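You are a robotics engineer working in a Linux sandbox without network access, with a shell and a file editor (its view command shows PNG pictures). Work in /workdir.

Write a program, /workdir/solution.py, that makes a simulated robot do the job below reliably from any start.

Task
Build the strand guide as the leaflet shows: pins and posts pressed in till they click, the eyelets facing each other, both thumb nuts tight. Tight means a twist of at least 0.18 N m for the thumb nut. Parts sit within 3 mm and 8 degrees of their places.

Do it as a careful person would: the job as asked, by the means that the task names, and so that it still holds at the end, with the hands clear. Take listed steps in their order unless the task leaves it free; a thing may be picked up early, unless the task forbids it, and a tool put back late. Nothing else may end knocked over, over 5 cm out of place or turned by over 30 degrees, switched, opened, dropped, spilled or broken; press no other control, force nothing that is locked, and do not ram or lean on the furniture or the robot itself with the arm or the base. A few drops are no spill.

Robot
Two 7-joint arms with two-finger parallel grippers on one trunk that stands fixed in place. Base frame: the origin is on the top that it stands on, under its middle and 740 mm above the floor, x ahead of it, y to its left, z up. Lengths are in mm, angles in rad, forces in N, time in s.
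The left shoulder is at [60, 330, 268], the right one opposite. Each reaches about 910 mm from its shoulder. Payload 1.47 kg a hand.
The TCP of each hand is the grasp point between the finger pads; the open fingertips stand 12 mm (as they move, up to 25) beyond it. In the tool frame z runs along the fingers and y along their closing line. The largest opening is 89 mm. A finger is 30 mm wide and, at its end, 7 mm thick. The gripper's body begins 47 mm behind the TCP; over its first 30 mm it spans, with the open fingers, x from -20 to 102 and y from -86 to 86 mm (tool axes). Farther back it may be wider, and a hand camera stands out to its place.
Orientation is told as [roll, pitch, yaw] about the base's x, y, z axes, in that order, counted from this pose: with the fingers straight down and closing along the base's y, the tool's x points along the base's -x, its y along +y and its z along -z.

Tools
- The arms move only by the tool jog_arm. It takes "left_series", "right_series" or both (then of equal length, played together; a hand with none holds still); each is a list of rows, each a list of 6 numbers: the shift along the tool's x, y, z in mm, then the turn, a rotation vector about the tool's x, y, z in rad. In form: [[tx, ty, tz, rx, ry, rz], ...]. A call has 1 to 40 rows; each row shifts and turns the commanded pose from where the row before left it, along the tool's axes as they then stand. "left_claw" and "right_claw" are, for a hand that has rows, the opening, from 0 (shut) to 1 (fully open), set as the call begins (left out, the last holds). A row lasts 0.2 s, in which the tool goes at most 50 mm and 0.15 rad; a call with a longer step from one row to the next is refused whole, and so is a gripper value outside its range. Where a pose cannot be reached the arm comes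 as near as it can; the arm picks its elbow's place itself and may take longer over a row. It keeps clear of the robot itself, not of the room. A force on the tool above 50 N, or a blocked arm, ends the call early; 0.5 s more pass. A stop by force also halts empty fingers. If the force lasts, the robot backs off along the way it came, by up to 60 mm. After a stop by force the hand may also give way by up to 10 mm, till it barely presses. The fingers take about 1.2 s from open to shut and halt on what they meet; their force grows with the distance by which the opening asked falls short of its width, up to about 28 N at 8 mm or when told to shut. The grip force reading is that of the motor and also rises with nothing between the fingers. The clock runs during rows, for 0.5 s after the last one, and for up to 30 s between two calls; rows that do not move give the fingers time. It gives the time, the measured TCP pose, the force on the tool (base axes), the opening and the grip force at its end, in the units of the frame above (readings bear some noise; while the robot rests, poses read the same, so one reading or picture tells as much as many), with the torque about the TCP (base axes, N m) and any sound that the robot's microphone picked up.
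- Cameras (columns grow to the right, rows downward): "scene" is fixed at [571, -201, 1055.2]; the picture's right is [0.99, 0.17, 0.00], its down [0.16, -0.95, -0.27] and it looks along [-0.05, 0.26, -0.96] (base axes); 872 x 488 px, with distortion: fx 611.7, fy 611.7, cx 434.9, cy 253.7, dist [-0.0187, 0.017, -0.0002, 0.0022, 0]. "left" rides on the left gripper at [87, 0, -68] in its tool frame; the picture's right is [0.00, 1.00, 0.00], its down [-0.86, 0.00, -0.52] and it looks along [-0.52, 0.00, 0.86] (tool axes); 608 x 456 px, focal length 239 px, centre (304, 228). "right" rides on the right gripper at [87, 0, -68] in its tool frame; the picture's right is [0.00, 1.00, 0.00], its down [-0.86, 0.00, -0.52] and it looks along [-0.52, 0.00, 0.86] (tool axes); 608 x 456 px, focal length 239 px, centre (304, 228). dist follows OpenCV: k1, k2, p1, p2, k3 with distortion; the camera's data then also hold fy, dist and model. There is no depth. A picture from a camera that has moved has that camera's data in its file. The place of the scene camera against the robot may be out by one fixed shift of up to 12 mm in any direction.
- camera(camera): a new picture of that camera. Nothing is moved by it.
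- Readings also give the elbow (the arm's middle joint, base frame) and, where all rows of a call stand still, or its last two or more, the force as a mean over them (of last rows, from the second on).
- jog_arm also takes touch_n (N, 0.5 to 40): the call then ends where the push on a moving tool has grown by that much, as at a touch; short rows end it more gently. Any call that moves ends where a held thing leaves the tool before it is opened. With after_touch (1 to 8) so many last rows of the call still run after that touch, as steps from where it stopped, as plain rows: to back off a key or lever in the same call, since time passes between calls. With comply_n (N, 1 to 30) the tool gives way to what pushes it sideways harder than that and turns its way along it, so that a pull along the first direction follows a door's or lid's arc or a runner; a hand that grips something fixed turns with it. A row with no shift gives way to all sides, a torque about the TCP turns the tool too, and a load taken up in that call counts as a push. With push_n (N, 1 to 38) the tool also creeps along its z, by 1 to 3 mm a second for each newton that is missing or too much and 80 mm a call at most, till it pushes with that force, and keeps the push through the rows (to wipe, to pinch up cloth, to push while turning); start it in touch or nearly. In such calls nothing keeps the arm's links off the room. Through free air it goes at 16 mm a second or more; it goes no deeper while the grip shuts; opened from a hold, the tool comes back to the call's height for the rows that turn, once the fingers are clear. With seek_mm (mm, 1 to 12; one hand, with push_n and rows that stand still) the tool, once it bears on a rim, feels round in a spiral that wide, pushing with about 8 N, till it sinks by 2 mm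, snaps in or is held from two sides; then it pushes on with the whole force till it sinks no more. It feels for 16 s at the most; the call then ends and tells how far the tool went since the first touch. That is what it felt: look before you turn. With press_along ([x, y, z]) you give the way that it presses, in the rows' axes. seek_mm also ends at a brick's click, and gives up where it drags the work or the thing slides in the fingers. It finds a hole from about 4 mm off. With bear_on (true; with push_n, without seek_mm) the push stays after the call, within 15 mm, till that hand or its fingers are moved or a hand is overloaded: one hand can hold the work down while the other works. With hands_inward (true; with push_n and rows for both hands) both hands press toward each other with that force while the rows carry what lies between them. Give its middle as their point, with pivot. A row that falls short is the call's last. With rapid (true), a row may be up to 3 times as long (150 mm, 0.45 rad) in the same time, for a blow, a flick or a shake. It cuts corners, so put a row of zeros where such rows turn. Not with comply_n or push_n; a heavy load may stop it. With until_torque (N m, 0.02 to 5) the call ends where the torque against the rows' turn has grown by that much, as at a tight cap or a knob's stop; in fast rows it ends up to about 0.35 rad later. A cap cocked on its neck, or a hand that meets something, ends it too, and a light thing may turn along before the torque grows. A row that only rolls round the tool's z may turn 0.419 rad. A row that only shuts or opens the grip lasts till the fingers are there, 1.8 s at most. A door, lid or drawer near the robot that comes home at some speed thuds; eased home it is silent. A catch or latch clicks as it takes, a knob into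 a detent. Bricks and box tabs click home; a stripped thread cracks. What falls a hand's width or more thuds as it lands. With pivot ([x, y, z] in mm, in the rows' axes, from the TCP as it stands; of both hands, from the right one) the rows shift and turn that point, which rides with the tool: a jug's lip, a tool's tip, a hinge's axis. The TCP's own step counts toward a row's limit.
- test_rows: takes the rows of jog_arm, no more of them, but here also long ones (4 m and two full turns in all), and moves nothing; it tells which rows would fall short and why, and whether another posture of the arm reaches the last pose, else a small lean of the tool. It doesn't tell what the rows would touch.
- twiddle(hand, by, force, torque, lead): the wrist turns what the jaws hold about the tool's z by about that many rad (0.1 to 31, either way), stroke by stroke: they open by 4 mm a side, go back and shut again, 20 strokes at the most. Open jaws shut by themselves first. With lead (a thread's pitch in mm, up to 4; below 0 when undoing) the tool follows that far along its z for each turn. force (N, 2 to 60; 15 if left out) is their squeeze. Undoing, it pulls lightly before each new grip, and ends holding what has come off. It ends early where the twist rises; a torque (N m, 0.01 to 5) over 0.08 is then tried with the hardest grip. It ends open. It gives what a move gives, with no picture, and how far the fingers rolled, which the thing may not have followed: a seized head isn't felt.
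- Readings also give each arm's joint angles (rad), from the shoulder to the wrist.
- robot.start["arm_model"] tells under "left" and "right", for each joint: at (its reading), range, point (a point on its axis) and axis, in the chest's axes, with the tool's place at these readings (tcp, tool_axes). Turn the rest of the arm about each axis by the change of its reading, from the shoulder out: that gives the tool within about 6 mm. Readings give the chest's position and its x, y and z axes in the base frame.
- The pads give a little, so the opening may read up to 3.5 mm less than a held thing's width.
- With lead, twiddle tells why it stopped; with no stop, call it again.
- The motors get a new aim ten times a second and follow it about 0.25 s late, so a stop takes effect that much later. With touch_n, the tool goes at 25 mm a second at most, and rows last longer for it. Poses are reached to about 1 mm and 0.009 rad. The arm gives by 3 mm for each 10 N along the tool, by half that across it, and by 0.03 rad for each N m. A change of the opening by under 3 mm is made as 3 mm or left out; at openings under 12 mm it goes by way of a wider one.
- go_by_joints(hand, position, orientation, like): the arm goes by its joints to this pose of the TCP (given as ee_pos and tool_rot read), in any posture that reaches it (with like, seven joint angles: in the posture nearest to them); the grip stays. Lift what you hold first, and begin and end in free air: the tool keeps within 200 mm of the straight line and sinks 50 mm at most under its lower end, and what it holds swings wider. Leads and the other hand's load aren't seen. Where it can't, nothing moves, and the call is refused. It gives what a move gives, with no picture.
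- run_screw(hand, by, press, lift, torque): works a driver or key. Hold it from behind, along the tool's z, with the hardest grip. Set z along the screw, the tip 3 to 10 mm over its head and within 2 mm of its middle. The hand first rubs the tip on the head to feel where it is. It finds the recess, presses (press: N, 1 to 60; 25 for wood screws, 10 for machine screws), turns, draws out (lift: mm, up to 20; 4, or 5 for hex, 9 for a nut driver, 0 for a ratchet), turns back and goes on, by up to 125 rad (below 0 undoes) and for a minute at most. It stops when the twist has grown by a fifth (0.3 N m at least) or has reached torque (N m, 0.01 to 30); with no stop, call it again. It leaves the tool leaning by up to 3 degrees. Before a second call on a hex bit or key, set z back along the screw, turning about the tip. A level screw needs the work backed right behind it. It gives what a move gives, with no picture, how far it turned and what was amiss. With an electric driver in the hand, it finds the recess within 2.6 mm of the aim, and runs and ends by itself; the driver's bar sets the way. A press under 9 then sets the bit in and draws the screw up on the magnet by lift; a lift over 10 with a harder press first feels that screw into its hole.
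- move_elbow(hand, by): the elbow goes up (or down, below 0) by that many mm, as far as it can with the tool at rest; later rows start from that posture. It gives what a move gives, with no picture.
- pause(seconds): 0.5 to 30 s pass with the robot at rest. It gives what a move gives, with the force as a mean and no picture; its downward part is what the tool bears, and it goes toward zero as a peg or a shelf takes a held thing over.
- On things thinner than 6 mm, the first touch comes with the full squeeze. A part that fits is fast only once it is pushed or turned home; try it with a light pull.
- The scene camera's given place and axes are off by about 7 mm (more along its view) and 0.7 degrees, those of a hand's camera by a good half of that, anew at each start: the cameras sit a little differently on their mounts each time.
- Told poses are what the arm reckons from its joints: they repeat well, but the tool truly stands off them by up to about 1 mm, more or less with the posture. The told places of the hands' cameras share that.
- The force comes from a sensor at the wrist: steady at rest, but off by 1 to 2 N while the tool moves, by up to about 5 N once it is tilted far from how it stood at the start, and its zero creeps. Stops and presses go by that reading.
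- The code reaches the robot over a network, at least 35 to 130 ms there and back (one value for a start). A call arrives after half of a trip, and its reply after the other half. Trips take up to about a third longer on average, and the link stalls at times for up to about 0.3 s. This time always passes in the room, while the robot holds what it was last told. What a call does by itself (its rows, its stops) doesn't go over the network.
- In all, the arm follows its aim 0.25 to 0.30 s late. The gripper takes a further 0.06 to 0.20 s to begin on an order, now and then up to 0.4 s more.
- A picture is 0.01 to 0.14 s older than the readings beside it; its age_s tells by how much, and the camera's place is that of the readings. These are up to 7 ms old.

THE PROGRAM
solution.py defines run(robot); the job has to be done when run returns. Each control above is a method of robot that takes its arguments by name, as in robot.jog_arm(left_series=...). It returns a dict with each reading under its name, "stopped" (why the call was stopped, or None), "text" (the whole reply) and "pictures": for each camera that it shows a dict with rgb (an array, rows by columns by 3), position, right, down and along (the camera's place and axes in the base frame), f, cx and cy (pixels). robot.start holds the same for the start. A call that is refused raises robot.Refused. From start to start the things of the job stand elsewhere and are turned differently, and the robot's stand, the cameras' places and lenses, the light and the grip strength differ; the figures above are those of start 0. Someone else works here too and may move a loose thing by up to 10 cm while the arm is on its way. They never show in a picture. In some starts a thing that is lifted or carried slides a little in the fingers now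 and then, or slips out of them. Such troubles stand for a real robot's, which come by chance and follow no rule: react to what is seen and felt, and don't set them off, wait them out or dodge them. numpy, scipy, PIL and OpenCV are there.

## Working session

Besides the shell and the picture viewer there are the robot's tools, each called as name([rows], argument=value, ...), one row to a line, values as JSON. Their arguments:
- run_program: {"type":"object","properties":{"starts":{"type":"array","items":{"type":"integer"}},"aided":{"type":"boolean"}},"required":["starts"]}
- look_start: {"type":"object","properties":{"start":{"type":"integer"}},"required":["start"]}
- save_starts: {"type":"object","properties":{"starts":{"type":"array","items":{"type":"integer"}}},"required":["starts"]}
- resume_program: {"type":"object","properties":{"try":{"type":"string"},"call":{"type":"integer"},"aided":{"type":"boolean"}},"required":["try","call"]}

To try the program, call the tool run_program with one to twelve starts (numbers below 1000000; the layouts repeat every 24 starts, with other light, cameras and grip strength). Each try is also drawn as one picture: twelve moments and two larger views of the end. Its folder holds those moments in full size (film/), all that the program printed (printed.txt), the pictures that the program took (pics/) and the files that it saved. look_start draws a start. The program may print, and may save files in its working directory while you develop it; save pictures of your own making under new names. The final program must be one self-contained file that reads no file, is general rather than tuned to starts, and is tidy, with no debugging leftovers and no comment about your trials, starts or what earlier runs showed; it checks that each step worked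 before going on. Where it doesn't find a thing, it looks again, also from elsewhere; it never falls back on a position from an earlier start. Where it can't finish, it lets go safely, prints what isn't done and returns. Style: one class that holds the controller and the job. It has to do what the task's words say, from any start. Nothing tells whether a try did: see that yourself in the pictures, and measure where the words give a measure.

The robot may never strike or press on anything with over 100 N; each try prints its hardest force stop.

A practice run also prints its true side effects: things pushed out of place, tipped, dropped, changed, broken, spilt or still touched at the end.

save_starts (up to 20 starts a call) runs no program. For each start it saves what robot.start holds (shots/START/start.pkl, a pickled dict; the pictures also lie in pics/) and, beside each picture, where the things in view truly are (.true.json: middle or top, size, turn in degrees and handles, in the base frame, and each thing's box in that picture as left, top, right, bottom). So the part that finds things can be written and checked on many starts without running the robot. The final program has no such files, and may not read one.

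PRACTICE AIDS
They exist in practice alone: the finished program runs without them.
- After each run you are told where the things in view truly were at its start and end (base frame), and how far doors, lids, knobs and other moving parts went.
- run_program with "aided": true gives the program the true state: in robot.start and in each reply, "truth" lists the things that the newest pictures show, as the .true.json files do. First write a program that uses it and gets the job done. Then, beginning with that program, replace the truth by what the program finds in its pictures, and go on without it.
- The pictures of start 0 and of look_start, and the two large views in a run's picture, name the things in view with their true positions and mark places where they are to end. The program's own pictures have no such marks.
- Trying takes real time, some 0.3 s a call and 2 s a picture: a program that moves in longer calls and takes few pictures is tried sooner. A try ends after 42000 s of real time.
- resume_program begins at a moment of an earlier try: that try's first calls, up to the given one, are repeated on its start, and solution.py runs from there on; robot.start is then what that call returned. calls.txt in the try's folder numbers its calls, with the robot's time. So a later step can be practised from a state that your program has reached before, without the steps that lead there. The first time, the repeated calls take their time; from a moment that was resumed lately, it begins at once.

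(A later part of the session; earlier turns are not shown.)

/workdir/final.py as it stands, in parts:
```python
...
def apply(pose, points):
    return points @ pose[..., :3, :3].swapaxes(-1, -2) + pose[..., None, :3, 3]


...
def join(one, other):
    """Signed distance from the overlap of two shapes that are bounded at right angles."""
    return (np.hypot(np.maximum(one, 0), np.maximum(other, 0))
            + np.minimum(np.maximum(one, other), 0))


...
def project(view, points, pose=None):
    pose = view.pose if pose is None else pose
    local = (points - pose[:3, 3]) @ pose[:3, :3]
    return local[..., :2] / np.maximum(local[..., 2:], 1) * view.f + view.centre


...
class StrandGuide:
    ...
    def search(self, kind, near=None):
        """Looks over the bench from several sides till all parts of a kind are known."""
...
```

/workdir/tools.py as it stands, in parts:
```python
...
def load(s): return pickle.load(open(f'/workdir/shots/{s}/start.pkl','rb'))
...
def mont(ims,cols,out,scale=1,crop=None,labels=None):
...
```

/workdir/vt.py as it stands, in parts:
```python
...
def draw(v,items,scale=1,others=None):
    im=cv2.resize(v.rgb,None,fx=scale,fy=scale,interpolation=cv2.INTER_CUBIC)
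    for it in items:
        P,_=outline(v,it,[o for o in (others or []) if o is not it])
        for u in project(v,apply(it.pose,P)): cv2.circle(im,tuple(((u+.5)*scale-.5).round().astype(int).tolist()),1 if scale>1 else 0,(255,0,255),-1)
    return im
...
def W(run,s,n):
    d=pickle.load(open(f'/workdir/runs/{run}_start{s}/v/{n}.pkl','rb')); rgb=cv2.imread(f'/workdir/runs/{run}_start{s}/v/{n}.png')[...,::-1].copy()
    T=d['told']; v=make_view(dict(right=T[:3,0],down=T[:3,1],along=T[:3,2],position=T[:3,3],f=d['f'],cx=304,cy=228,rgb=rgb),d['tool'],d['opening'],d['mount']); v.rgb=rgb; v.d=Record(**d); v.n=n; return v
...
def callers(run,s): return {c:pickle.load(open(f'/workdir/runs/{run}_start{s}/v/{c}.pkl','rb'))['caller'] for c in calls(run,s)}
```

```bash
cd /workdir && for s in 2 12 5 15; do echo "== $s"; grep -n -B6 -A4 "left the tool" runs/024_start$s/log.txt | cut -c1-210; done; cat tools.py | head -60
```

```text
== 2
325-255 409s pause r  [ 311.1 -224.5  129.8] F[-0.1 -0.3 -0.2] w52.1   
326-256 411s jog_a r  [ 310.8 -225.1   75.8] F[-0.1 -0.2  0. ] w52.1   
327-257 camera right
328-258 412s jog_a r  [ 310.1 -225.    63.5] F[-0.2 -0.2  0. ] w52.1   
329-259 414s jog_a r {'touch': 8} [ 309.9 -225.4   33.6] F[-0.1 -0.1  0.1] w52.1 [0.34, -0.14, -0.02, 2.86, 0.32, 0.56, 0.73]  
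330-260 415s jog_a r {'claw': 0.0} [ 309.9 -225.4   33.8] F[-0.3 -0.2  0.3] w35.3   
331:261 417s jog_a r  [ 310.4 -224.9  131. ] F[-0.3 -0.2 -0.1] w2.0  stopped in row 6 (right hand): the held thing left the tool 
332-# TROUBLE the roller has left the fingers
333-262 418s jog_a l  [560.  429.9 450.1] F[ 0.  -0.1 -0.4] w88.8   
334-263 419s jog_a r  [ 310.2 -225.   131.4] F[-0.2 -0.1 -0.3] w0.0   
335-264 421s go_by r  [ 263.  -198.1  204.2] F[ 0.1 -0.1  0.2] w0.0 [0.87, -0.95, 0.04, 2.88, -0.37, 1.17, 1.56]  
== 12
285-226 346s pause l  [ 390.2 -169.3  130.7] F[ 0.1  0.3 -0.3] w52.4   
286-227 348s jog_a l  [ 390.2 -169.6   73.5] F[ 0.3  0.2 -0.2] w52.4   
287-228 camera left
288-229 349s jog_a l  [ 388.1 -170.7   61.5] F[ 0.3  0.2 -0.4] w52.4   
289-230 351s jog_a l {'touch': 8} [ 388.4 -170.9   31.2] F[ 0.  -0.1 -0.2] w52.4 [0.96, 0.68, 0.04, 1.67, -0.03, 0.8, -0.38]  
290-231 353s jog_a l {'claw': 0.0} [ 388.5 -171.    31.7] F[-0.2  0.4  0.1] w35.6   
291:232 354s jog_a l  [ 389.1 -170.9  131.1] F[ 0.3  0.2 -0.3] w2.3  stopped in row 6 (left hand): the held thing left the tool 
292-# TROUBLE the roller has left the fingers
293-233 356s jog_a l  [ 389.1 -171.   131. ] F[ 0.3  0.  -0.5] w0.0   
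294-234 356s jog_a r  [ 560.5 -429.8  450. ] F[ 0.4  0.  -0.2] w88.7   
295-235 359s go_by l  [561.  427.6 449.6] F[-0.2  0.3 -0.4] w0.0 [0.59, 0.02, -0.9, 1.46, 0.25, 1.49, -0.91]  
== 5
623-483 camera left
624-484 684s jog_a l  [720.8 160.7  64.4] F[-0.1  0.8 -0.1] w42.1   
625-485 686s jog_a l {'touch': 8} [720.6 160.6  33.3] F[-0.2  0.7  0.2] w42.1 [2.89, -1.04, -2.34, 1.35, -1.0, 0.98, -2.0]  
626-486 687s jog_a l {'claw': 0.0} [720.5 160.6  33.4] F[-0.3  0.6  0.5] w26.8   
627-487 689s jog_a l  [720.9 161.1 130.1] F[0.  0.7 0.3] w20.8   heard: thud
628-# TROUBLE the nut has left the fingers
629:488 689s jog_a l  [721.  161.1 130.1] F[0.  0.7 0.3] w0.0  stopped in row 1 (left hand): the held thing left the tool 
630-489 690s jog_a r  [ 560.2 -430.2  450.1] F[-0.1 -0.2  0.1] w44.5   
631-490 692s go_by l  [721.  215.5 205.3] F[0.3 0.6 0.2] w0.0 [2.88, -0.79, -2.6, 1.12, 0.0, 1.26, -1.44]  
632-491 693s pause l  [720.8 215.2 204.6] F[0.2 0.7 0.1] w0.0   
633-492 695s jog_a l {'claw': 1.0} [720.8 215.2 204.5] F[0.5 0.5 0.3] w88.4   
== 15
91-77 122s jog_a r  [ 460.  -171.    88.5] F[ 0.1 -0.3  0. ] w25.6   
92-78 camera right
93-79 123s jog_a r  [ 458.5 -171.2   77.2] F[ 0.  -0.2  0. ] w25.6   
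94-80 125s jog_a r {'touch': 8} [ 458.1 -171.3   46.9] F[ 0.  -0.2 -0.1] w25.6 [0.38, 0.2, -0.0, 2.4, 0.0, 0.56, 2.64]  
95-81 127s jog_a r {'claw': 0.0} [ 459.  -171.    46.8] F[ 0.1 -0.2  0.3] w8.1   
96-82 128s jog_a r  [ 458.4 -171.1  130.1] F[-0.1 -0.5 -0.4] w8.1   
97:83 132s go_by r  [418.7  58.  130.5] F[-0.2  0.  -0.1] w0.0 [0.79, 0.3, 0.04, 1.95, -0.02, 0.89, 0.44] stopped (right hand): the held thing left the tool 
98-84 133s pause r  [418.8  57.6 130.3] F[ 0.  -0.3 -0.2] w0.0   
99-# TROUBLE the hand cannot get over its place
100-85 134s jog_a l  [559.5 430.2 450. ] F[ 0.1  0.  -0.2] w88.8   
101-86 135s jog_a r  [418.8  57.6 130.3] F[-0.1 -0.3 -0.2] w0.0   
import pickle, json, numpy as np, cv2
from PIL import Image
def load(s): return pickle.load(open(f'/workdir/shots/{s}/start.pkl','rb'))
def truth(s):
    out={}
    for c in ['scene','left','right']:
        for t in json.load(open(f'/workdir/shots/{s}/pics/000_{c}.true.json'))['things']:
            out[(t['name'],tuple(t['centre']))]=t
    return list(out.values())
def ray(p,uv):
    uv=np.array(uv,float).reshape(-1,1,2)
    K=np.array([[p['f'],0,p['cx']],[0,p.get('fy',p['f']),p['cy']],[0,0,1]])
    n=cv2.undistortPoints(uv,K,np.array(p.get('dist',np.zeros(5)),float)).reshape(-1,2)
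    return n[:,:1]*np.array(p['right'])+n[:,1:]*np.array(p['down'])+np.array(p['along'])
def onz(p,uv,z):
    r=ray(p,uv); o=np.array(p['position'])
    return o+r*((z-o[2])/r[:,2:3])
import glob,os
def pic(path):
    d=json.load(open(path.replace('.png','.json'))); d['rgb']=np.array(Image.open(path).convert('RGB'))
    for k in ['position','right','down','along']: d[k]=np.array(d[k],float)
    return d
def mont(ims,cols,out,scale=1,crop=None,labels=None):
    L=[]
    for k,i in enumerate(ims):
        lab=labels[k] if labels else None
        if isinstance(i,str):
            lab=lab or os.path.basename(i)[:-4]; i=np.array(Image.open(i).convert('RGB'))
        if crop: i=i[crop[1]:crop[3],crop[0]:crop[2]]
        if i.ndim==2: i=np.dstack([i]*3)
        i=cv2.resize(np.ascontiguousarray(i),None,fx=scale,fy=scale,interpolation=cv2.INTER_CUBIC if scale>1 else cv2.INTER_AREA)
        if lab: cv2.putText(i,str(lab),(3,14),0,0.5,(255,255,0),1)
        L.append(i)
    h=max(i.shape[0] for i in L); w=max(i.shape[1] for i in L)
    rows=-(-len(L)//cols); M=np.zeros((rows*h,cols*w,3),np.uint8)
    for k,i in enumerate(L): M[k//cols*h:k//cols*h+i.shape[0],k%cols*w:k%cols*w+i.shape[1]]=i
    Image.fromarray(M).save(out)
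def pk(run,name): return pickle.load(open(glob.glob(f'/workdir/runs/{run}*/**/{name}.pkl',recursive=True)[0],'rb'))
def pq(run,s,name): return pickle.load(open(f'/workdir/runs/{run}_start{s}/{name}.pkl','rb'))
```

```bash
cd /workdir && for s in 0 2 3 4 5 6 7 8 10 11 12 15; do echo -n "$s: "; grep "^# load" runs/024_start$s/log.txt | awk 'NR%2==1' | sed -E 's/# load ([a-z]+)\(.* f([0-9.-]+)\) slid \[[^]]*\] ?(true-est \[([^]]*)\] tilt ([0-9.]+).*)?/\1[\4]t\5/' | tr -s ' ' | tr '\n' ' '; echo; done
```

```text
0: pin[-0.1 0.5 -0.3]t0 pin[-0.3 0.3 0.4]t0 pin[ 0.4 0.5 -0.3]t0 pin[-0.9 0.1 0.2]t0 pin[-0.1 0.3 -0.2]t0 roller[0.4 0.1 0.2]t0 roller[ 0.3 -0.4 0.1]t0 roller[0.6 0.4 0.5]t0 roller[ 0.1 -0. 0. ]t0 roller[-0.1 0.5 -0.1]t0 post[ 0.6 1.3 -0.2]t0 post[168.5 127.2 -79.5]t0 sleeve[ 0.5 0.5 -0.2]t0 sleeve[0.9 1.1 0.4]t0 guard[-0.3 0.7 -0.4]t0 nut[ 0.1 -0. 0.1]t0 nut[118. 92.5 -53.5]t0 
2: pin[-0. 0.7 -1.6]t0 pin[-0.1 1.2 -0.3]t0 pin[ 0.3 1.3 -0.9]t0 pin[-0. 0.8 -0.4]t0 pin[ 1. -0.1 0.4]t0 roller[ 0. 0.7 -0. ]t0 roller[ 0.2 0.5 -0.5]t0 roller[ 0.2 0.8 -0. ]t1 roller[0.3 1. 0.3]t0 roller[0.8 0.3 0.4]t0 post[-0.1 0.1 -0.4]t0 post[0.3 1.1 0.7]t1 post[114.5 178.7 -79.5]t0 sleeve[-0.3 0. -0.1]t0 sleeve[-0.4 -0.4 -0.2]t0 guard[0.2 0.2 0.2]t0 nut[ 0.3 -0.1 0.2]t0 nut[ 79.1 127.2 -53.6]t0 
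3: pin[ 0.3 0.5 -0.4]t0 pin[-0.4 -0. -0.3]t0 pin[ 0.1 0.5 -0.5]t0 pin[-1.2 1.1 -0.4]t0 pin[-1. 0.4 -0.2]t0 roller[-0.4 -0. -0.1]t0 roller[-0.4 0.4 -0.4]t0 roller[ 0. -0.3 -0.3]t0 roller[ 0.4 -0.5 -0.2]t0 roller[-0.1 -0.7 -0.2]t0 post[-1.2 0.7 0.7]t0 post[184.9 102.6 -76. ]t0 sleeve[-0.6 0.6 1.3]t0 sleeve[-0.1 0.1 1.3]t0 guard[-0.2 0.2 0.9]t0 nut[0.1 0.1 0.5]t0 nut[130.9 72.9 -53.8]t0 
4: pin[-0.2 0.3 -0. ]t0 pin[-0.5 0.5 0. ]t0 pin[0.7 0.3 0.1]t0 pin[-0.2 0.1 0.4]t0 pin[ 0.3 -0.3 0.4]t0 roller[-0. 0.8 -0.1]t0 roller[-0.4 -0.5 0.5]t0 roller[ 0.8 -0.6 -0.1]t0 roller[-0. -0. -0.2]t0 roller[-0.4 0.2 -0.4]t0 post[-0.9 -1.4 -0.4]t0 post[124.2 171. -81.4]t0 
5: pin[-0.4 0.8 -0.3]t0 pin[-0.1 -0.5 -0. ]t0 pin[-0. 0.6 -0.4]t0 pin[-1. 1. -0.3]t0 pin[-1.1 -0.1 0.3]t0 roller[0.2 0.3 0.1]t0 roller[-0.4 -0.1 -0.2]t0 roller[ 0.2 0. -0.3]t0 roller[ 0.3 -0.9 0.3]t0 roller[ 0.7 -0.9 0.4]t0 post[ 1. 0.6 -0.1]t0 post[155.2 145. -79.1]t0 sleeve[ 1. 0.2 -0.4]t0 sleeve[ 0.3 -0. -0.3]t0 guard[-0.4 -0.5 -0.1]t0 nut[261.8 -25.7 -82.3]t90 
6: pin[-0.4 0.9 -0. ]t0 pin[-0.3 0.9 -0.3]t0 pin[-0.2 0.7 0.1]t0 pin[0.3 0.4 0.2]t0 pin[0.3 0.4 0.3]t0 roller[ 0.3 0.4 -0.6]t2 roller[ 0.1 -0.1 0.4]t0 roller[-0.1 0.2 0.4]t0 roller[-0.2 0.2 1.5]t0 roller[-0.5 -0.2 -0.5]t0 post[-1.4 0.3 -2.6]t0 post[131.5 165.5 -81.1]t0 sleeve[-0.5 1. -0. ]t1 sleeve[-0.3 0.6 0.2]t0 guard[-0.6 0.7 -0.1]t0 nut[-0.8 1. -0.3]t0 nut[ 93.1 118.2 -54.2]t0 
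7: pin[-0.5 0.5 0.1]t0 pin[-0.2 -0.2 0.1]t0 pin[-0.3 0.5 0.1]t0 pin[-0.5 0.7 -0.3]t0 pin[-0.4 -0.3 -0.2]t0 pin[-2.9 -0. -2.3]t24 pin[-2.2 -0.2 -1.6]t28 
8: pin[-0.5 0.7 -0.5]t0 pin[-0.5 -0.2 -0.2]t0 pin[-0. 0.6 0.1]t0 pin[-1.3 1. -0. ]t0 pin[-1.1 0.1 -0.5]t0 roller[0.1 0.1 0.4]t0 roller[-0.7 0.3 -0.4]t0 roller[ 0.1 0.7 -0.3]t0 roller[-0.1 -0.3 0.4]t0 roller[-0.4 -0.2 0.7]t0 post[1. 0.4 0.4]t0 post[ 61.9 202.2 -80.9]t0 sleeve[-0.7 -0. -0.4]t0 sleeve[ 1. 0.7 -0.3]t0 guard[-0.3 0.1 0.2]t0 nut[ 0.8 -0.4 0.3]t0 nut[ 40.9 144.8 -58. ]t0 
10: pin[-0.3 1.4 -0.4]t0 pin[-1.2 1.2 0.2]t0 pin[ 0.3 1.8 -0.2]t0 pin[-0.5 1.2 0.5]t0 pin[ 0.7 -0.7 0.4]t0 roller[-0.1 0.2 0. ]t0 roller[-0.7 0.8 -0.1]t0 roller[-0.2 -0.3 0.4]t0 roller[-0. -0. 0.2]t0 roller[ 0.4 0.2 -0. ]t0 post[-0.1 -0.3 -0.1]t0 post[156.4 142.1 -81.5]t0 sleeve[-0.5 -1. 0.4]t0 sleeve[-0.6 -0.6 0.1]t0 guard[-0.4 0.2 0.1]t0 nut[-0.2 0.9 -0.2]t0 nut[110.5 102.1 -54.8]t0 
11: pin[-0.7 1.3 0.4]t0 pin[-1.3 0.5 0.2]t0 pin[-0.4 1.8 0.3]t0 pin[-2. 2.2 -0.1]t0 pin[ 0.5 -0.1 0.9]t0 roller[-0.8 1. 0.2]t0 roller[-0.7 0.2 0. ]t0 roller[0. 0. 0.6]t0 roller[ 1.2 -1.4 -0.5]t0 roller[-0.2 -0.7 0.1]t0 post[ 0.5 1.1 -0.2]t0 post[130.2 166.6 -79.6]t0 sleeve[-0.3 -1. 0.6]t0 sleeve[-0.1 -0.1 0.4]t0 guard[-0.5 -0.3 0.4]t0 nut[-0.2 1.7 -0.1]t1 nut[-0.4 1.9 0.2]t1 
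12: pin[-0.7 1. 0.1]t0 pin[-0.6 0.5 -0.1]t0 pin[-0.5 0.3 -0.2]t0 pin[ 1.1 -0.8 -0. ]t0 pin[-1.1 -0.5 0.1]t0 roller[-0.8 0.4 -1.8]t0 roller[ 0.2 -0.3 -0.7]t0 roller[-0.5 -0.8 -0.5]t0 roller[ 0. -0.7 -0.4]t0 roller[-0.5 -0.7 0. ]t0 post[ 0.9 0.4 -0.1]t0 post[141.7 156.7 -79.1]t0 sleeve[ 0.3 0.3 -1. ]t0 sleeve[-0.4 -0.2 0.2]t0 guard[ 0.1 0.3 -0.3]t0 nut[-0.2 0.6 0.2]t0 nut[ 94. 115.9 -45. ]t0 
15: pin[-1.3 0.5 -0. ]t0 pin[-1.6 -0.9 0. ]t0 
```

```bash
cd /workdir; awk '/==== step 4/,0' runs/024_start7/log.txt | cut -c1-330 | head -62
```

```text
# ==== step 4 pin (-60, -16.5) after call 184
# plan pin(148.4 -136.6 5.0 0.0° f0.50) right False cost 3.8 lean 0.26 head -150
185 273s jog_a r {'claw': 0.29} [441.  121.9 129.9] F[0.1 0.2 0. ] w25.6   
186 278s go_by r  [ 150.7 -135.5  130.6] F[ 0.   0.5 -0.2] w25.6 [1.03, -0.59, -0.02, 2.84, 0.13, 1.13, -2.72]  
187 279s pause r  [ 150.7 -135.7  130.3] F[ 0.   0.6 -0.2] w25.6   
188 280s jog_a r  [ 150.4 -135.4   92.1] F[-0.3  0.6  0.3] w25.6   
189 camera right
190 282s jog_a r  [ 149.2 -136.8   80.8] F[0.1 0.1 0. ] w25.6   
191 282s jog_a r  [ 149.8 -135.3   79.1] F[0.2 0.2 0.3] w25.6   
192 284s jog_a r  [ 149.9 -135.1   79.9] F[0.1 0.2 0. ] w25.6   
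193 286s jog_a r {'touch': 8} [ 149.8 -136.5   50.1] F[ 0.1  0.3 -0.2] w25.6 [1.06, -0.33, -0.02, 2.94, 0.17, 0.77, -2.77]  
194 287s jog_a r {'claw': 0.0} [ 149.8 -136.5   50. ] F[-0.1  0.4 -0.2] w8.0   
195 289s jog_a r  [ 150.5 -136.2  130.5] F[ 0.4  0.1 -0.2] w8.0   
196 294s go_by r  [395.2  80.2 130. ] F[ 0.   0.5 -0.1] w8.0 [0.94, 0.22, -0.0, 2.13, -0.33, 0.65, 1.09]  
197 295s pause r  [395.2  80.1 130.2] F[ 0.1  0.5 -0.2] w8.0   
198 camera right
# base base(427.5 135.5 0.0 45.6° f0.41) true-est [0.5 0.5 0. ] tilt 0 yaw 46.0
# load pin(397.4 80.3 85.2 155.9° f0.14) slid [0. 0. 0.] true-est [-0.4 -0.3 -0.2] tilt 0 yaw -173.0
199 297s jog_a r  [394.8  80.8  72.9] F[ 0.6  0.5 -0.1] w8.0   
200 camera right
# base base(427.2 135.3 0.0 45.5° f0.41) true-est [0.8 0.7 0. ] tilt 0 yaw 46.0
# load pin(397.1 80.9 27.9 155.8° f0.23) slid [0. 0. 0.] true-est [-1.1  0.   0.1] tilt 0 yaw -173.0
201 298s jog_a r  [394.6  80.6  66.8] F[0.1 0.4 0.2] w8.0   
# feed level 53.0
202 300s jog_a r {'touch': 4} [395.6  81.4  60.6] F[1.5 2.2 0.7] w8.0  stopped in row 6 (right hand): F changed by as much as was asked 
203 301s jog_a r  [395.6  81.6  60.6] F[2.3 0.3 2.7] w8.0   
204 302s jog_a r  [395.7  81.7  60.2] F[ 0.1 -1.3  6.1] w8.0   
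205 318s jog_a r {'seek': 4} [391.2  79.6  56.9] F[1.  0.6 6.9] w8.0   the right tool went since the first touch: [-4.5, -1.9, -3.4]
206 319s jog_a r {'touch': 4} [391.2  79.5  56.9] F[2.4 2.3 0.3] w8.0  stopped in row 2 (right hand): F changed by as much as was asked 
207 320s jog_a r  [391.2  79.5  56.9] F[1.  0.1 3.1] w8.0   
208 321s jog_a r  [391.2  79.6  56.9] F[-1.8 -1.7  7.5] w8.0   
209 322s jog_a r  [391.2  79.5  56.9] F[-1.3 -2.6 11.9] w8.0   
210 323s jog_a r  [391.3  79.3  56.8] F[-1.3 -1.3 15.4] w8.0   
211 324s jog_a r  [391.3  79.3  56.6] F[-2.3 -1.7 19.8] w8.0   
212 325s jog_a r  [391.1  79.4  55.6] F[-1.3 -2.  23.2] w8.0   
213 326s jog_a r  [391.   79.4  54.3] F[-0.2 -2.  25.1] w8.0   
214 327s jog_a r  [390.9  79.3  54.2] F[-0.6 -2.  28.2] w8.0   
215 328s jog_a r  [391.   79.1  53.8] F[-1.5 -2.7 33.3] w8.0   
216 329s jog_a r  [391.   79.   53.6] F[-1.5 -1.4 36.6] w8.0   
217 330s jog_a r  [391.1  78.9  53.1] F[-2.2 -2.1 40.7] w8.0   
218 331s jog_a r  [391.1  78.8  53. ] F[-1.7 -3.5 43.1] w8.0   
219 332s jog_a r  [390.9  78.8  53.2] F[ 4.   4.2 -0.3] w8.0   
220 333s jog_a r  [391.1  79.   53.3] F[-0.8 -0.5  2.9] w8.0   
# TROUBLE the pin did not click
221 334s jog_a l  [560. 430. 450.] F[ 0.   0.2 -0.8] w88.8   
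222 336s jog_a r  [391.3  78.6 129.1] F[  0.4   0.2 -11.3] w8.4   
223 337s go_by r  [374.4 127.2 208.1] F[ 0.2  1.4 -0.1] w8.0 [1.0, 0.13, 0.05, 2.04, -0.44, 0.75, 1.17]  
224 338s pause r  [373.5 126.  205. ] F[0.1 0.4 0. ] w8.0   
225 camera right
226 340s go_by r  [321.7 109.7 130. ] F[ 0.1  0.5 -0.3] w8.0 [1.03, 0.2, 0.08, 2.13, -0.38, 0.74, 1.42]  
227 341s pause r  [321.7 110.1 130.3] F[ 0.1  0.4 -0.2] w8.0   
228 camera right
# base base(368.5 152.5 0.0 28.2° f0.41) true-est [-0.5  0.5  0. ] tilt 0 yaw 28.0
# load pin(323.8 110.0 85.3 148.0° f0.03) slid [0. 0. 0.] true-est [-2.9 -0.  -2.3] tilt 24 yaw 172.0
229 342s jog_a r  [321.  109.6  72.8] F[ 0.4  0.1 -0.1] w8.0   
230 camera right
# base base(367.9 152.2 0.0 28.3° f0.41) true-est [0.1 0.8 0. ] tilt 0 yaw 28.0
# load pin(323.1 109.4 27.8 148.0° f0.04) slid [0. 0. 0.] true-est [-2.2 -0.5 -1.8] tilt 24 yaw 172.0
231 344s jog_a r  [321.3 109.3  67.8] F[0.2 0.3 0. ] w8.0   
232 345s jog_a r  [319.8 109.4  67.1] F[0.5 0.4 0. ] w8.0   
233 346s jog_a r  [321.2 109.2  67. ] F[ 0.3  0.4 -0.3] w8.0   
# feed level 53.0
```

```bash
cd /workdir && cat > tmp/feed.py <<'E'
import sys,glob,re
import numpy as np
run=sys.argv[1]; kinds=sys.argv[2].split(',')
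for d in sorted(glob.glob('/workdir/runs/%s_*'%run),key=lambda x:int(x.split('start')[1])):
    L=open(d+'/log.txt').read().split('\n'); level=None
    for i,l in enumerate(L):
        if l.startswith('# ===='): step,kind=l.split()[3:5]
        if l.startswith('# plan'): lean=re.search(r'lean (\S+)',l).group(1); hand=re.search(r'(left|right)',l).group(1)[0]
        if l.startswith('# base'): b=re.search(r'true-est \[(.*?)\]',l); b=np.array(b.group(1).split(),float) if b else np.zeros(3)
        if l.startswith('# load'): e=re.search(r'true-est \[(.*?)\]',l); e=np.array(e.group(1).split(),float) if e else np.zeros(3)
        if l.startswith('# feed') and kind in kinds:
            level=float(l.split()[3]); out=[]; p0=None
            for m in L[i+1:]:
                if m.startswith('#') or 'claw' in m: break
                p=np.array(re.search(r' \[(.*?)\] F',m).group(1).split(),float); F=np.array(re.search(r' F\[(.*?)\]',m).group(1).split(),float)
                if p0 is None: p0=p
                out.append(('S(%.1f)'%np.hypot(*(p-p0)[:2]) if 'seek' in m else '')+'%.1f/%.0f'%(p[2]-level,F[2])+('!' if 'snap' in m else ''))
                if 'snap' in m: break
            if len(sys.argv)<4 or any('S' in o for o in out): print(d.split('start')[1],step,kind,hand,lean,'err',(e-b)[:3].round(1) if abs(e).max()<20 else '?',' '.join(out[:14]))
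E
python3 tmp/feed.py 024 post; python3 tmp/feed.py 024 pin,roller,sleeve,guard,nut s;  python3 tmp/feed.py 024 pin | head -20
```

```text
0 10 post l -0.20 err [ 2.4  0.  -0.4] 9.7/1 9.8/4 9.4/6 S(2.2)1.4/2 1.4/2 1.3/5 1.3/7 1.2/12 1.1/17 1.1/22 1.0/25 -0.3/27!
0 11 post l -0.20 err ? 9.6/1 9.6/4 9.6/10 S(1.0)1.2/1 1.1/2 1.0/4 0.8/10 0.4/18 -0.5/19!
2 10 post l -0.20 err [-1.1  0.  -0.8] 9.4/1 9.3/2 9.3/7 S(9.2)10.1/2 10.1/0 10.2/3 10.2/6 S(8.1)9.3/7 9.2/1 9.2/2 9.2/6 S(9.8)9.1/6 9.1/1 9.0/2
2 10 post l -0.20 err [0.1 0.5 0.9] 8.2/-0 7.1/-0 4.8/-1 3.4/-1 2.5/-1 0.6/-0 0.5/2 0.4/7 0.3/10 0.2/16 -0.9/18!
2 11 post l -0.20 err ? 8.2/0 8.2/2 8.2/7 S(1.3)0.4/1 0.4/0 0.3/5 0.2/10 0.0/16 -1.1/21!
3 10 post l -0.20 err [-0.5  2.   0.4] 8.8/-0 8.8/2 5.8/0 4.1/-0 2.9/-0 1.0/-0 0.6/1 0.6/4 0.5/8 0.5/14 0.5/18 0.4/24 -0.8/28!
3 11 post l 0.26 err ? 7.4/-0 6.3/-0 5.0/0 3.3/-0 1.4/-0 0.6/-0 -0.6/4 -0.6/7 -0.8/19 -1.7/23!
4 10 post l 0.00 err [ 0.5 -1.8 -0.2] 9.6/0 9.0/1 9.0/6 S(2.0)1.4/0 1.4/0 1.3/2 1.1/9 1.0/16 0.9/22 0.7/31 -0.5/29!
4 11 post l 0.00 err ? 9.1/-0 9.0/5 8.9/12 S(31.9)-2.3/-2!
5 10 post l 0.00 err [0.6 2.3 0.3] 10.4/1 10.4/3 10.3/7 S(1.8)1.3/1 1.3/1 1.3/3 1.2/8 1.1/13 1.0/20 0.9/24 -0.1/26!
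5 11 post l -0.20 err ? 1.6/1 1.5/6 1.4/13 1.3/21 0.0/26!
6 10 post l 0.00 err [ 0.6 -0.4 -2.8] 11.3/-0 10.4/1 9.0/1 6.6/-0 5.5/-0 4.3/-0 3.9/3 3.8/8 4.0/18 4.0/22 2.7/27!
6 11 post l 0.00 err ? 0.9/1 0.9/3 0.8/11 0.6/22 -0.3/26!
8 10 post l 0.00 err [-0.   0.   1.1] 7.9/-0 6.7/-0 5.8/-0 3.7/-0 2.6/-0 0.7/0 0.7/3 0.7/6 0.6/11 0.5/15 0.4/19 -0.6/20!
8 11 post l 0.00 err ? 8.9/0 8.9/2 8.9/5 8.8/6 S(1.0)1.3/1 1.4/1 1.3/2 1.3/6 1.2/9 1.2/12 1.1/16 1.0/19 0.0/21!
10 10 post l 0.00 err [ 0.5 -0.3  0.1] 8.7/0 7.5/0 6.2/0 3.9/1 2.9/0 1.7/1 1.1/5 1.1/6 1.0/13 0.9/18 0.9/22 0.1/26!
10 11 post l 0.00 err ? 0.9/1 0.9/3 0.8/8 0.7/14 -0.4/18!
11 10 post l -0.20 err [0.6 1.1 0.4] 9.6/-0 9.6/2 9.2/4 9.1/8 S(0.9)1.4/0 1.4/0 1.3/2 1.3/6 1.2/12 1.1/16 1.0/21 -0.1/23!
11 11 post l -0.20 err ? 10.1/0 10.1/3 10.0/8 S(1.4)1.5/1 1.5/0 1.4/3 1.3/9 1.3/16 1.1/23 0.0/26!
12 10 post l -0.20 err [0.1 2.1 0.1] 10.0/0 10.0/3 10.0/6 S(2.5)1.2/1 1.2/1 1.1/2 1.0/6 0.9/12 0.8/17 -0.2/20!
12 11 post l -0.20 err ? 10.1/1 10.2/3 10.1/10 S(1.8)0.4/0!
0 1 pin r 0.00 err [-0.5 -0.2 -0.1] 7.8/0 7.8/2 7.4/5 7.0/6 S(2.3)4.0/12 4.0/1 4.0/3 4.0/6 4.0/11 4.0/14 3.7/18 3.2/21 0.0/19!
0 12 sleeve l 0.26 err [ 1.3 -0.5 -0.2] 38.2/1 38.0/4 35.2/1 33.1/1 32.2/1 31.1/1 28.9/1 28.2/1 26.0/1 24.6/1 23.6/1 21.2/1 20.2/1 18.1/1
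2 0 pin r 0.00 err [-1.7  1.1 -2. ] 8.2/0 8.2/3 8.2/3 8.0/7 S(8.3)2.4/8 1.9/-1!
2 1 pin r 0.00 err [-1.7 -1.  -0.4] 7.4/1 7.4/3 7.2/5 S(4.4)4.1/10 4.1/1 4.1/3 4.1/6 4.1/11 4.0/14 3.8/18 0.0/15!
2 2 pin r 0.00 err [-0.6 -0.2 -1.3] 8.4/-1 8.4/2 8.4/4 8.3/6 S(2.3)4.0/9 3.9/1 4.0/3 4.0/6 3.9/8 3.9/13 3.9/16 3.8/20 3.5/22 3.4/25
3 3 pin r -0.20 err [-0.8  2.  -0. ] 9.6/0 9.6/2 9.4/5 S(0.5)2.0/1 2.0/0 2.0/3 2.0/5 1.8/10 0.9/10!
4 0 pin r -0.20 err [-0.7 -0.4  0.3] 7.8/-0 8.3/2 7.5/5 S(1.1)4.5/12 3.4/-2 3.4/0 3.4/2 3.4/5 3.4/9 3.4/13 3.3/18 2.7/20 2.5/23 -1.7/20!
5 0 pin r 0.00 err [-1.1  0.4  0.3] 7.7/1 7.7/2 7.3/5 S(4.8)4.0/5 4.0/1 4.0/3 4.0/6 3.9/9 3.9/13 3.9/17 3.5/20 3.1/22 -0.2/21!
5 12 sleeve l 0.26 err [-0.1  0.3 -0.1] 38.3/-0 37.1/0 35.2/0 33.8/0 32.7/0 30.6/1 29.6/0 28.5/0 26.2/0 25.3/0 24.2/0 22.0/0 20.9/0 18.8/0
5 14 guard l -0.20 err [-0.9  0.2 -0.2] 18.7/1 18.4/3 18.4/6 S(4.1)13.0/2 13.0/1 13.0/3 13.0/8 S(1.2)-0.3/1 -0.3/3 -0.4/8 -0.3/1
6 0 pin r 0.00 err [-0.5  0.8  0.3] 9.3/-0 8.5/2 7.8/3 7.4/5 7.2/6 S(4.9)4.3/5 4.3/0 4.3/2 4.3/6 4.2/11 4.2/14 3.9/18 3.4/20 -0.4/20!
6 2 pin r -0.20 err [-0.7  1.3  0.3] 7.4/-0 7.4/2 7.4/3 7.1/6 S(1.5)3.6/3 3.6/0 3.6/2 3.6/6 3.5/9 3.5/14 3.5/17 3.0/20 2.6/22 -1.3/22!
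6 13 sleeve l -0.20 err [-1.7  1.   1. ] 37.1/-0 36.0/-0 34.8/0 32.4/0 31.3/-0 30.2/0 28.4/0 26.5/-0 25.4/0 23.5/0 22.3/0 21.2/-0 19.0/0 18.1/0
7 0 pin r 0.00 err [-0.4  0.4  0.2] 8.6/-0 8.4/2 8.0/3 7.7/4 7.3/6 S(3.4)4.9/1 4.9/1 4.9/3 4.9/6 4.9/10 4.9/13 4.6/17 4.1/20 3.7/22
7 2 pin r 0.00 err [-0.5  0.9 -0. ] 7.7/0 7.7/3 7.3/5 7.1/6 S(4.1)4.1/10 4.1/0 4.2/3 4.2/4 4.2/6 4.1/11 4.1/14 4.1/17 4.0/20 3.3/23
7 4 pin r 0.26 err [-1.9 -0.7  0.1] 7.6/1 7.6/3 7.2/6 S(4.8)3.9/7 3.9/0 3.9/3 3.9/8 3.9/12 3.8/15 3.6/20 2.6/23 1.3/25 1.2/28 0.8/33
7 4 pin r 0.26 err [-2.3 -1.3 -1.8] 11.5/0 11.5/3 11.5/6 S(0.6)10.5/11 10.4/1 10.7/3 10.7/7 S(2.2)10.7/8 10.7/1 10.5/3 10.5/6 S(2.7)10.5/10 10.7/2 10.5/2
7 4 pin r 0.26 err [-3.4  0.  -1.8] 10.8/1 10.8/3 10.8/6 S(0.6)10.7/10 10.7/0 10.6/2 10.6/7 S(0.8)10.5/10 10.7/1 10.7/3 10.7/5 S(1.6)10.7/9 10.5/1 10.3/3
8 2 pin r 0.00 err [0.3 0.4 0.4] 7.5/-0 7.6/3 7.6/4 7.1/7 S(3.1)5.4/9 4.0/-2 4.0/-0 4.0/4 4.0/6 4.0/11 4.0/16 3.7/20 3.3/24 -0.7/20!
8 12 sleeve l 0.00 err [-0.4 -0.7  0.2] 38.0/-0 38.1/2 35.3/-0 33.2/-0 32.1/-0 31.1/-0 29.1/-0 28.1/0 25.7/0 24.9/0 23.9/0 21.5/0 20.6/0 18.2/-0
8 13 sleeve l 0.00 err [ 0.8 -0.4  0.6] 38.2/0 38.3/2 35.1/-0 34.3/0 32.0/0 31.0/0 29.0/0 28.0/0 26.2/-0 25.0/-0 23.1/0 22.3/-0 20.1/-0 19.1/-0
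10 0 pin r 0.00 err [ 0.2  0.  -0.2] 7.7/1 7.7/3 7.5/4 7.2/6 S(2.1)3.6/9 3.6/1 3.6/3 3.6/6 3.6/10 3.6/15 3.2/18 2.7/20 -0.8/18!
10 12 sleeve l -0.20 err [ 0.5 -1.4  0.3] 37.4/0 36.6/0 35.0/0 33.6/1 31.2/0 30.3/1 28.9/0 26.7/1 25.6/1 24.7/1 22.3/0 21.3/0 19.2/0 18.3/0
12 1 pin l 0.00 err [-1.3  1.5 -0.1] 10.1/1 10.1/3 10.1/7 S(2.1)4.8/1 4.8/0 4.8/3 4.8/8 4.8/14 4.5/18 3.5/23 0.2/20!
12 3 pin l -0.20 err [-0.7  0.8  0.3] 8.9/-1 8.3/2 7.5/4 7.1/5 S(4.5)4.4/9 4.3/0 4.3/2 4.3/7 4.3/14 3.9/18 2.9/21 -0.2/21!
12 12 sleeve l -0.20 err [-1.2  1.1 -0.3] 39.3/1 39.0/3 36.0/0 34.6/0 33.2/0 32.3/0 30.1/0 29.0/0 26.9/0 26.0/0 24.7/0 22.8/1 21.6/0 19.4/0
15 1 pin r 0.00 err [ 0.  -1.8 -0.1] 25.0/0 22.3/-0 20.0/-0 18.9/0 17.9/-0 15.4/-0 14.4/0 12.5/0 11.2/0 10.1/2 10.0/4 10.0/7 10.0/8 10.0/11
0 0 pin r 0.00 err [ 0.  -0.1  0.4] 6.6/-1 6.6/-0 6.6/4 6.6/5 5.4/7 4.9/10 3.9/13 0.9/13!
0 1 pin r 0.00 err [-0.5 -0.2 -0.1] 7.8/0 7.8/2 7.4/5 7.0/6 S(2.3)4.0/12 4.0/1 4.0/3 4.0/6 4.0/11 4.0/14 3.7/18 3.2/21 0.0/19!
0 2 pin r 0.00 err [ 0.5 -0.4  0.5] 6.3/-0 6.3/2 6.3/4 6.1/7 5.0/7 4.5/12 3.6/14 -0.1/11!
0 3 pin r -0.20 err [ 0.4  0.1 -0.1] 6.7/-1 6.7/2 6.7/4 6.6/6 5.7/8 4.8/13 4.2/15 0.2/13!
0 4 pin r 0.52 err [ 0.  -0.2  0.3] 7.0/-2 7.1/1 7.1/4 6.9/6 6.5/9 4.9/13 4.4/16 0.4/14!
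2 0 pin r 0.00 err [-1.7  1.1 -2. ] 8.2/0 8.2/3 8.2/3 8.0/7 S(8.3)2.4/8 1.9/-1!
2 1 pin r 0.00 err [-1.7 -1.  -0.4] 7.4/1 7.4/3 7.2/5 S(4.4)4.1/10 4.1/1 4.1/3 4.1/6 4.1/11 4.0/14 3.8/18 0.0/15!
2 2 pin r 0.00 err [-0.6 -0.2 -1.3] 8.4/-1 8.4/2 8.4/4 8.3/6 S(2.3)4.0/9 3.9/1 4.0/3 4.0/6 3.9/8 3.9/13 3.9/16 3.8/20 3.5/22 3.4/25
2 3 pin r -0.20 err [-1.7 -1.1 -0.6] 7.0/0 7.0/2 6.9/4 6.5/6 5.3/9 4.4/12 3.8/16 0.1/12!
2 4 pin r 0.52 err [-0.8 -0.5 -0.2] 5.8/-1 5.8/2 5.7/4 5.5/5 4.5/9 1.4/8 0.1/11!
3 0 pin r 0.00 err [ 0.2  0.7 -0.5] 8.9/0 8.5/1 7.7/3 7.6/3 6.5/5 6.4/6 5.5/9 4.7/12 4.0/15 1.4/13 -0.1/16!
3 1 pin r 0.00 err [-0.5  0.7 -0.6] 7.5/-0 7.5/3 7.5/3 6.6/6 5.8/7 4.8/10 4.3/13 0.3/11!
3 2 pin r 0.00 err [ 0.1  1.3 -0.3] 7.8/0 7.8/2 7.7/4 6.6/5 6.2/8 5.3/10 4.5/14 4.2/16 0.2/12!
3 3 pin r -0.20 err [-0.8  2.  -0. ] 9.6/0 9.6/2 9.4/5 S(0.5)2.0/1 2.0/0 2.0/3 2.0/5 1.8/10 0.9/10!
3 4 pin r 0.26 err [-0.2  0.6 -0.9] 6.6/-0 6.6/3 6.6/4 6.1/6 5.1/9 3.1/11 0.6/11!
4 0 pin r -0.20 err [-0.7 -0.4  0.3] 7.8/-0 8.3/2 7.5/5 S(1.1)4.5/12 3.4/-2 3.4/0 3.4/2 3.4/5 3.4/9 3.4/13 3.3/18 2.7/20 2.5/23 -1.7/20!
4 1 pin r 0.00 err [-0.3 -0.2 -0.3] 7.1/-1 7.4/2 6.7/6 6.1/10 5.1/13 4.7/15 3.7/20 -0.7/14!
4 2 pin r -0.20 err [-0.4 -0.4 -0.3] 6.9/-1 6.9/-1 6.9/3 6.8/5 6.4/7 5.5/11 5.1/15 4.4/17 3.5/20 -0.2/19!
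4 3 pin r -0.20 err [ 0.3 -1.4 -0.1] 6.1/-0 6.1/2 6.1/3 5.4/6 4.4/9 3.5/13 -0.1/10!
4 4 pin r 0.52 err [ 0.1 -0.3  0.1] 7.1/-1 7.4/2 6.7/5 6.3/9 5.1/11 4.3/17 0.1/13!
```

```bash
cd /workdir && python3 - <<'E'
from vt import *
ims=[];labs=[]
for s in (0,2,6):
    C=[c for c,w in callers('024',s).items() if w=='put']
    seen={}
    for c in C:
        d=pickle.load(open(f'runs/024_start{s}/v/{c}.pkl','rb')); seen.setdefault(d['carried'].kind,[]).append(c)
    for k,cs in seen.items():
        if k=='guard': continue
        for c in cs[:2]:
            v=W('024',s,c); it=v.d.carried
            u=project(v,apply(it.pose,np.array([[0,0,14.]])))[0].astype(int)
            im=v.rgb[u[1]-42:u[1]+42,u[0]-42:u[0]+42]
            if c==cs[1]:
                D=draw(v,[it],3)[(u[1]-42)*3:(u[1]+42)*3,(u[0]-42)*3:(u[0]+42)*3]; ims.append(D); labs.append(f'{s}:{c}')
            elif k in('pin','post'): ims.append(cv2.resize(im,None,fx=3,fy=3,interpolation=cv2.INTER_CUBIC)); labs.append(f'{s}:{c}')
mont(ims,7,'tmp/m.png',labels=labs)
E
awk '/==== step 11/,0' runs/024_start4/log.txt | grep -A12 "feed level" | cut -c1-300
```

```text
# feed level 48.3
382 558s jog_a l {'touch': 4} [284.3  32.1  57.4] F[ 0.2  0.2 -0.2] w26.8  stopped in row 5 (left hand): F changed by as much as was asked 
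383 559s jog_a l  [284.2  32.   57.3] F[-1.   2.   4.9] w26.8   
384 560s jog_a l  [284.6  32.2  57.2] F[-1.6  4.1 12. ] w26.4   
385 568s jog_a l {'seek': 4} [259.2  51.8  46. ] F[ 0.3 -0.4 -2.5] w26.0   the left tool went since the first touch: [-25.4, 19.7, -11.0] | heard: snap
386 570s jog_a l {'touch': 4} [259.2  51.8  46. ] F[0.4 0.4 0.1] w26.0  stopped in row 2 (left hand): F changed by as much as was asked 
387 571s jog_a l  [259.3  51.7  46. ] F[-5.2  5.7 13.3] w26.0   
388 572s jog_a l  [259.2  51.8  46. ] F[-0.4  1.4  1.4] w26.0   
389 573s jog_a l {'claw': 0.43} [259.2  51.7  46. ] F[ 0.6 -0.2  0. ] w38.0   
390 575s jog_a l  [259.6  50.4 130.3] F[ 0.3  0.1 -0.2] w38.0   
391 camera left
# TROUBLE the base is not where it was
# base base(347.1 116.8 0.0 53.6° f0.37) true-est [-14.1  12.2   0. ] tilt 0 yaw 46.0
```

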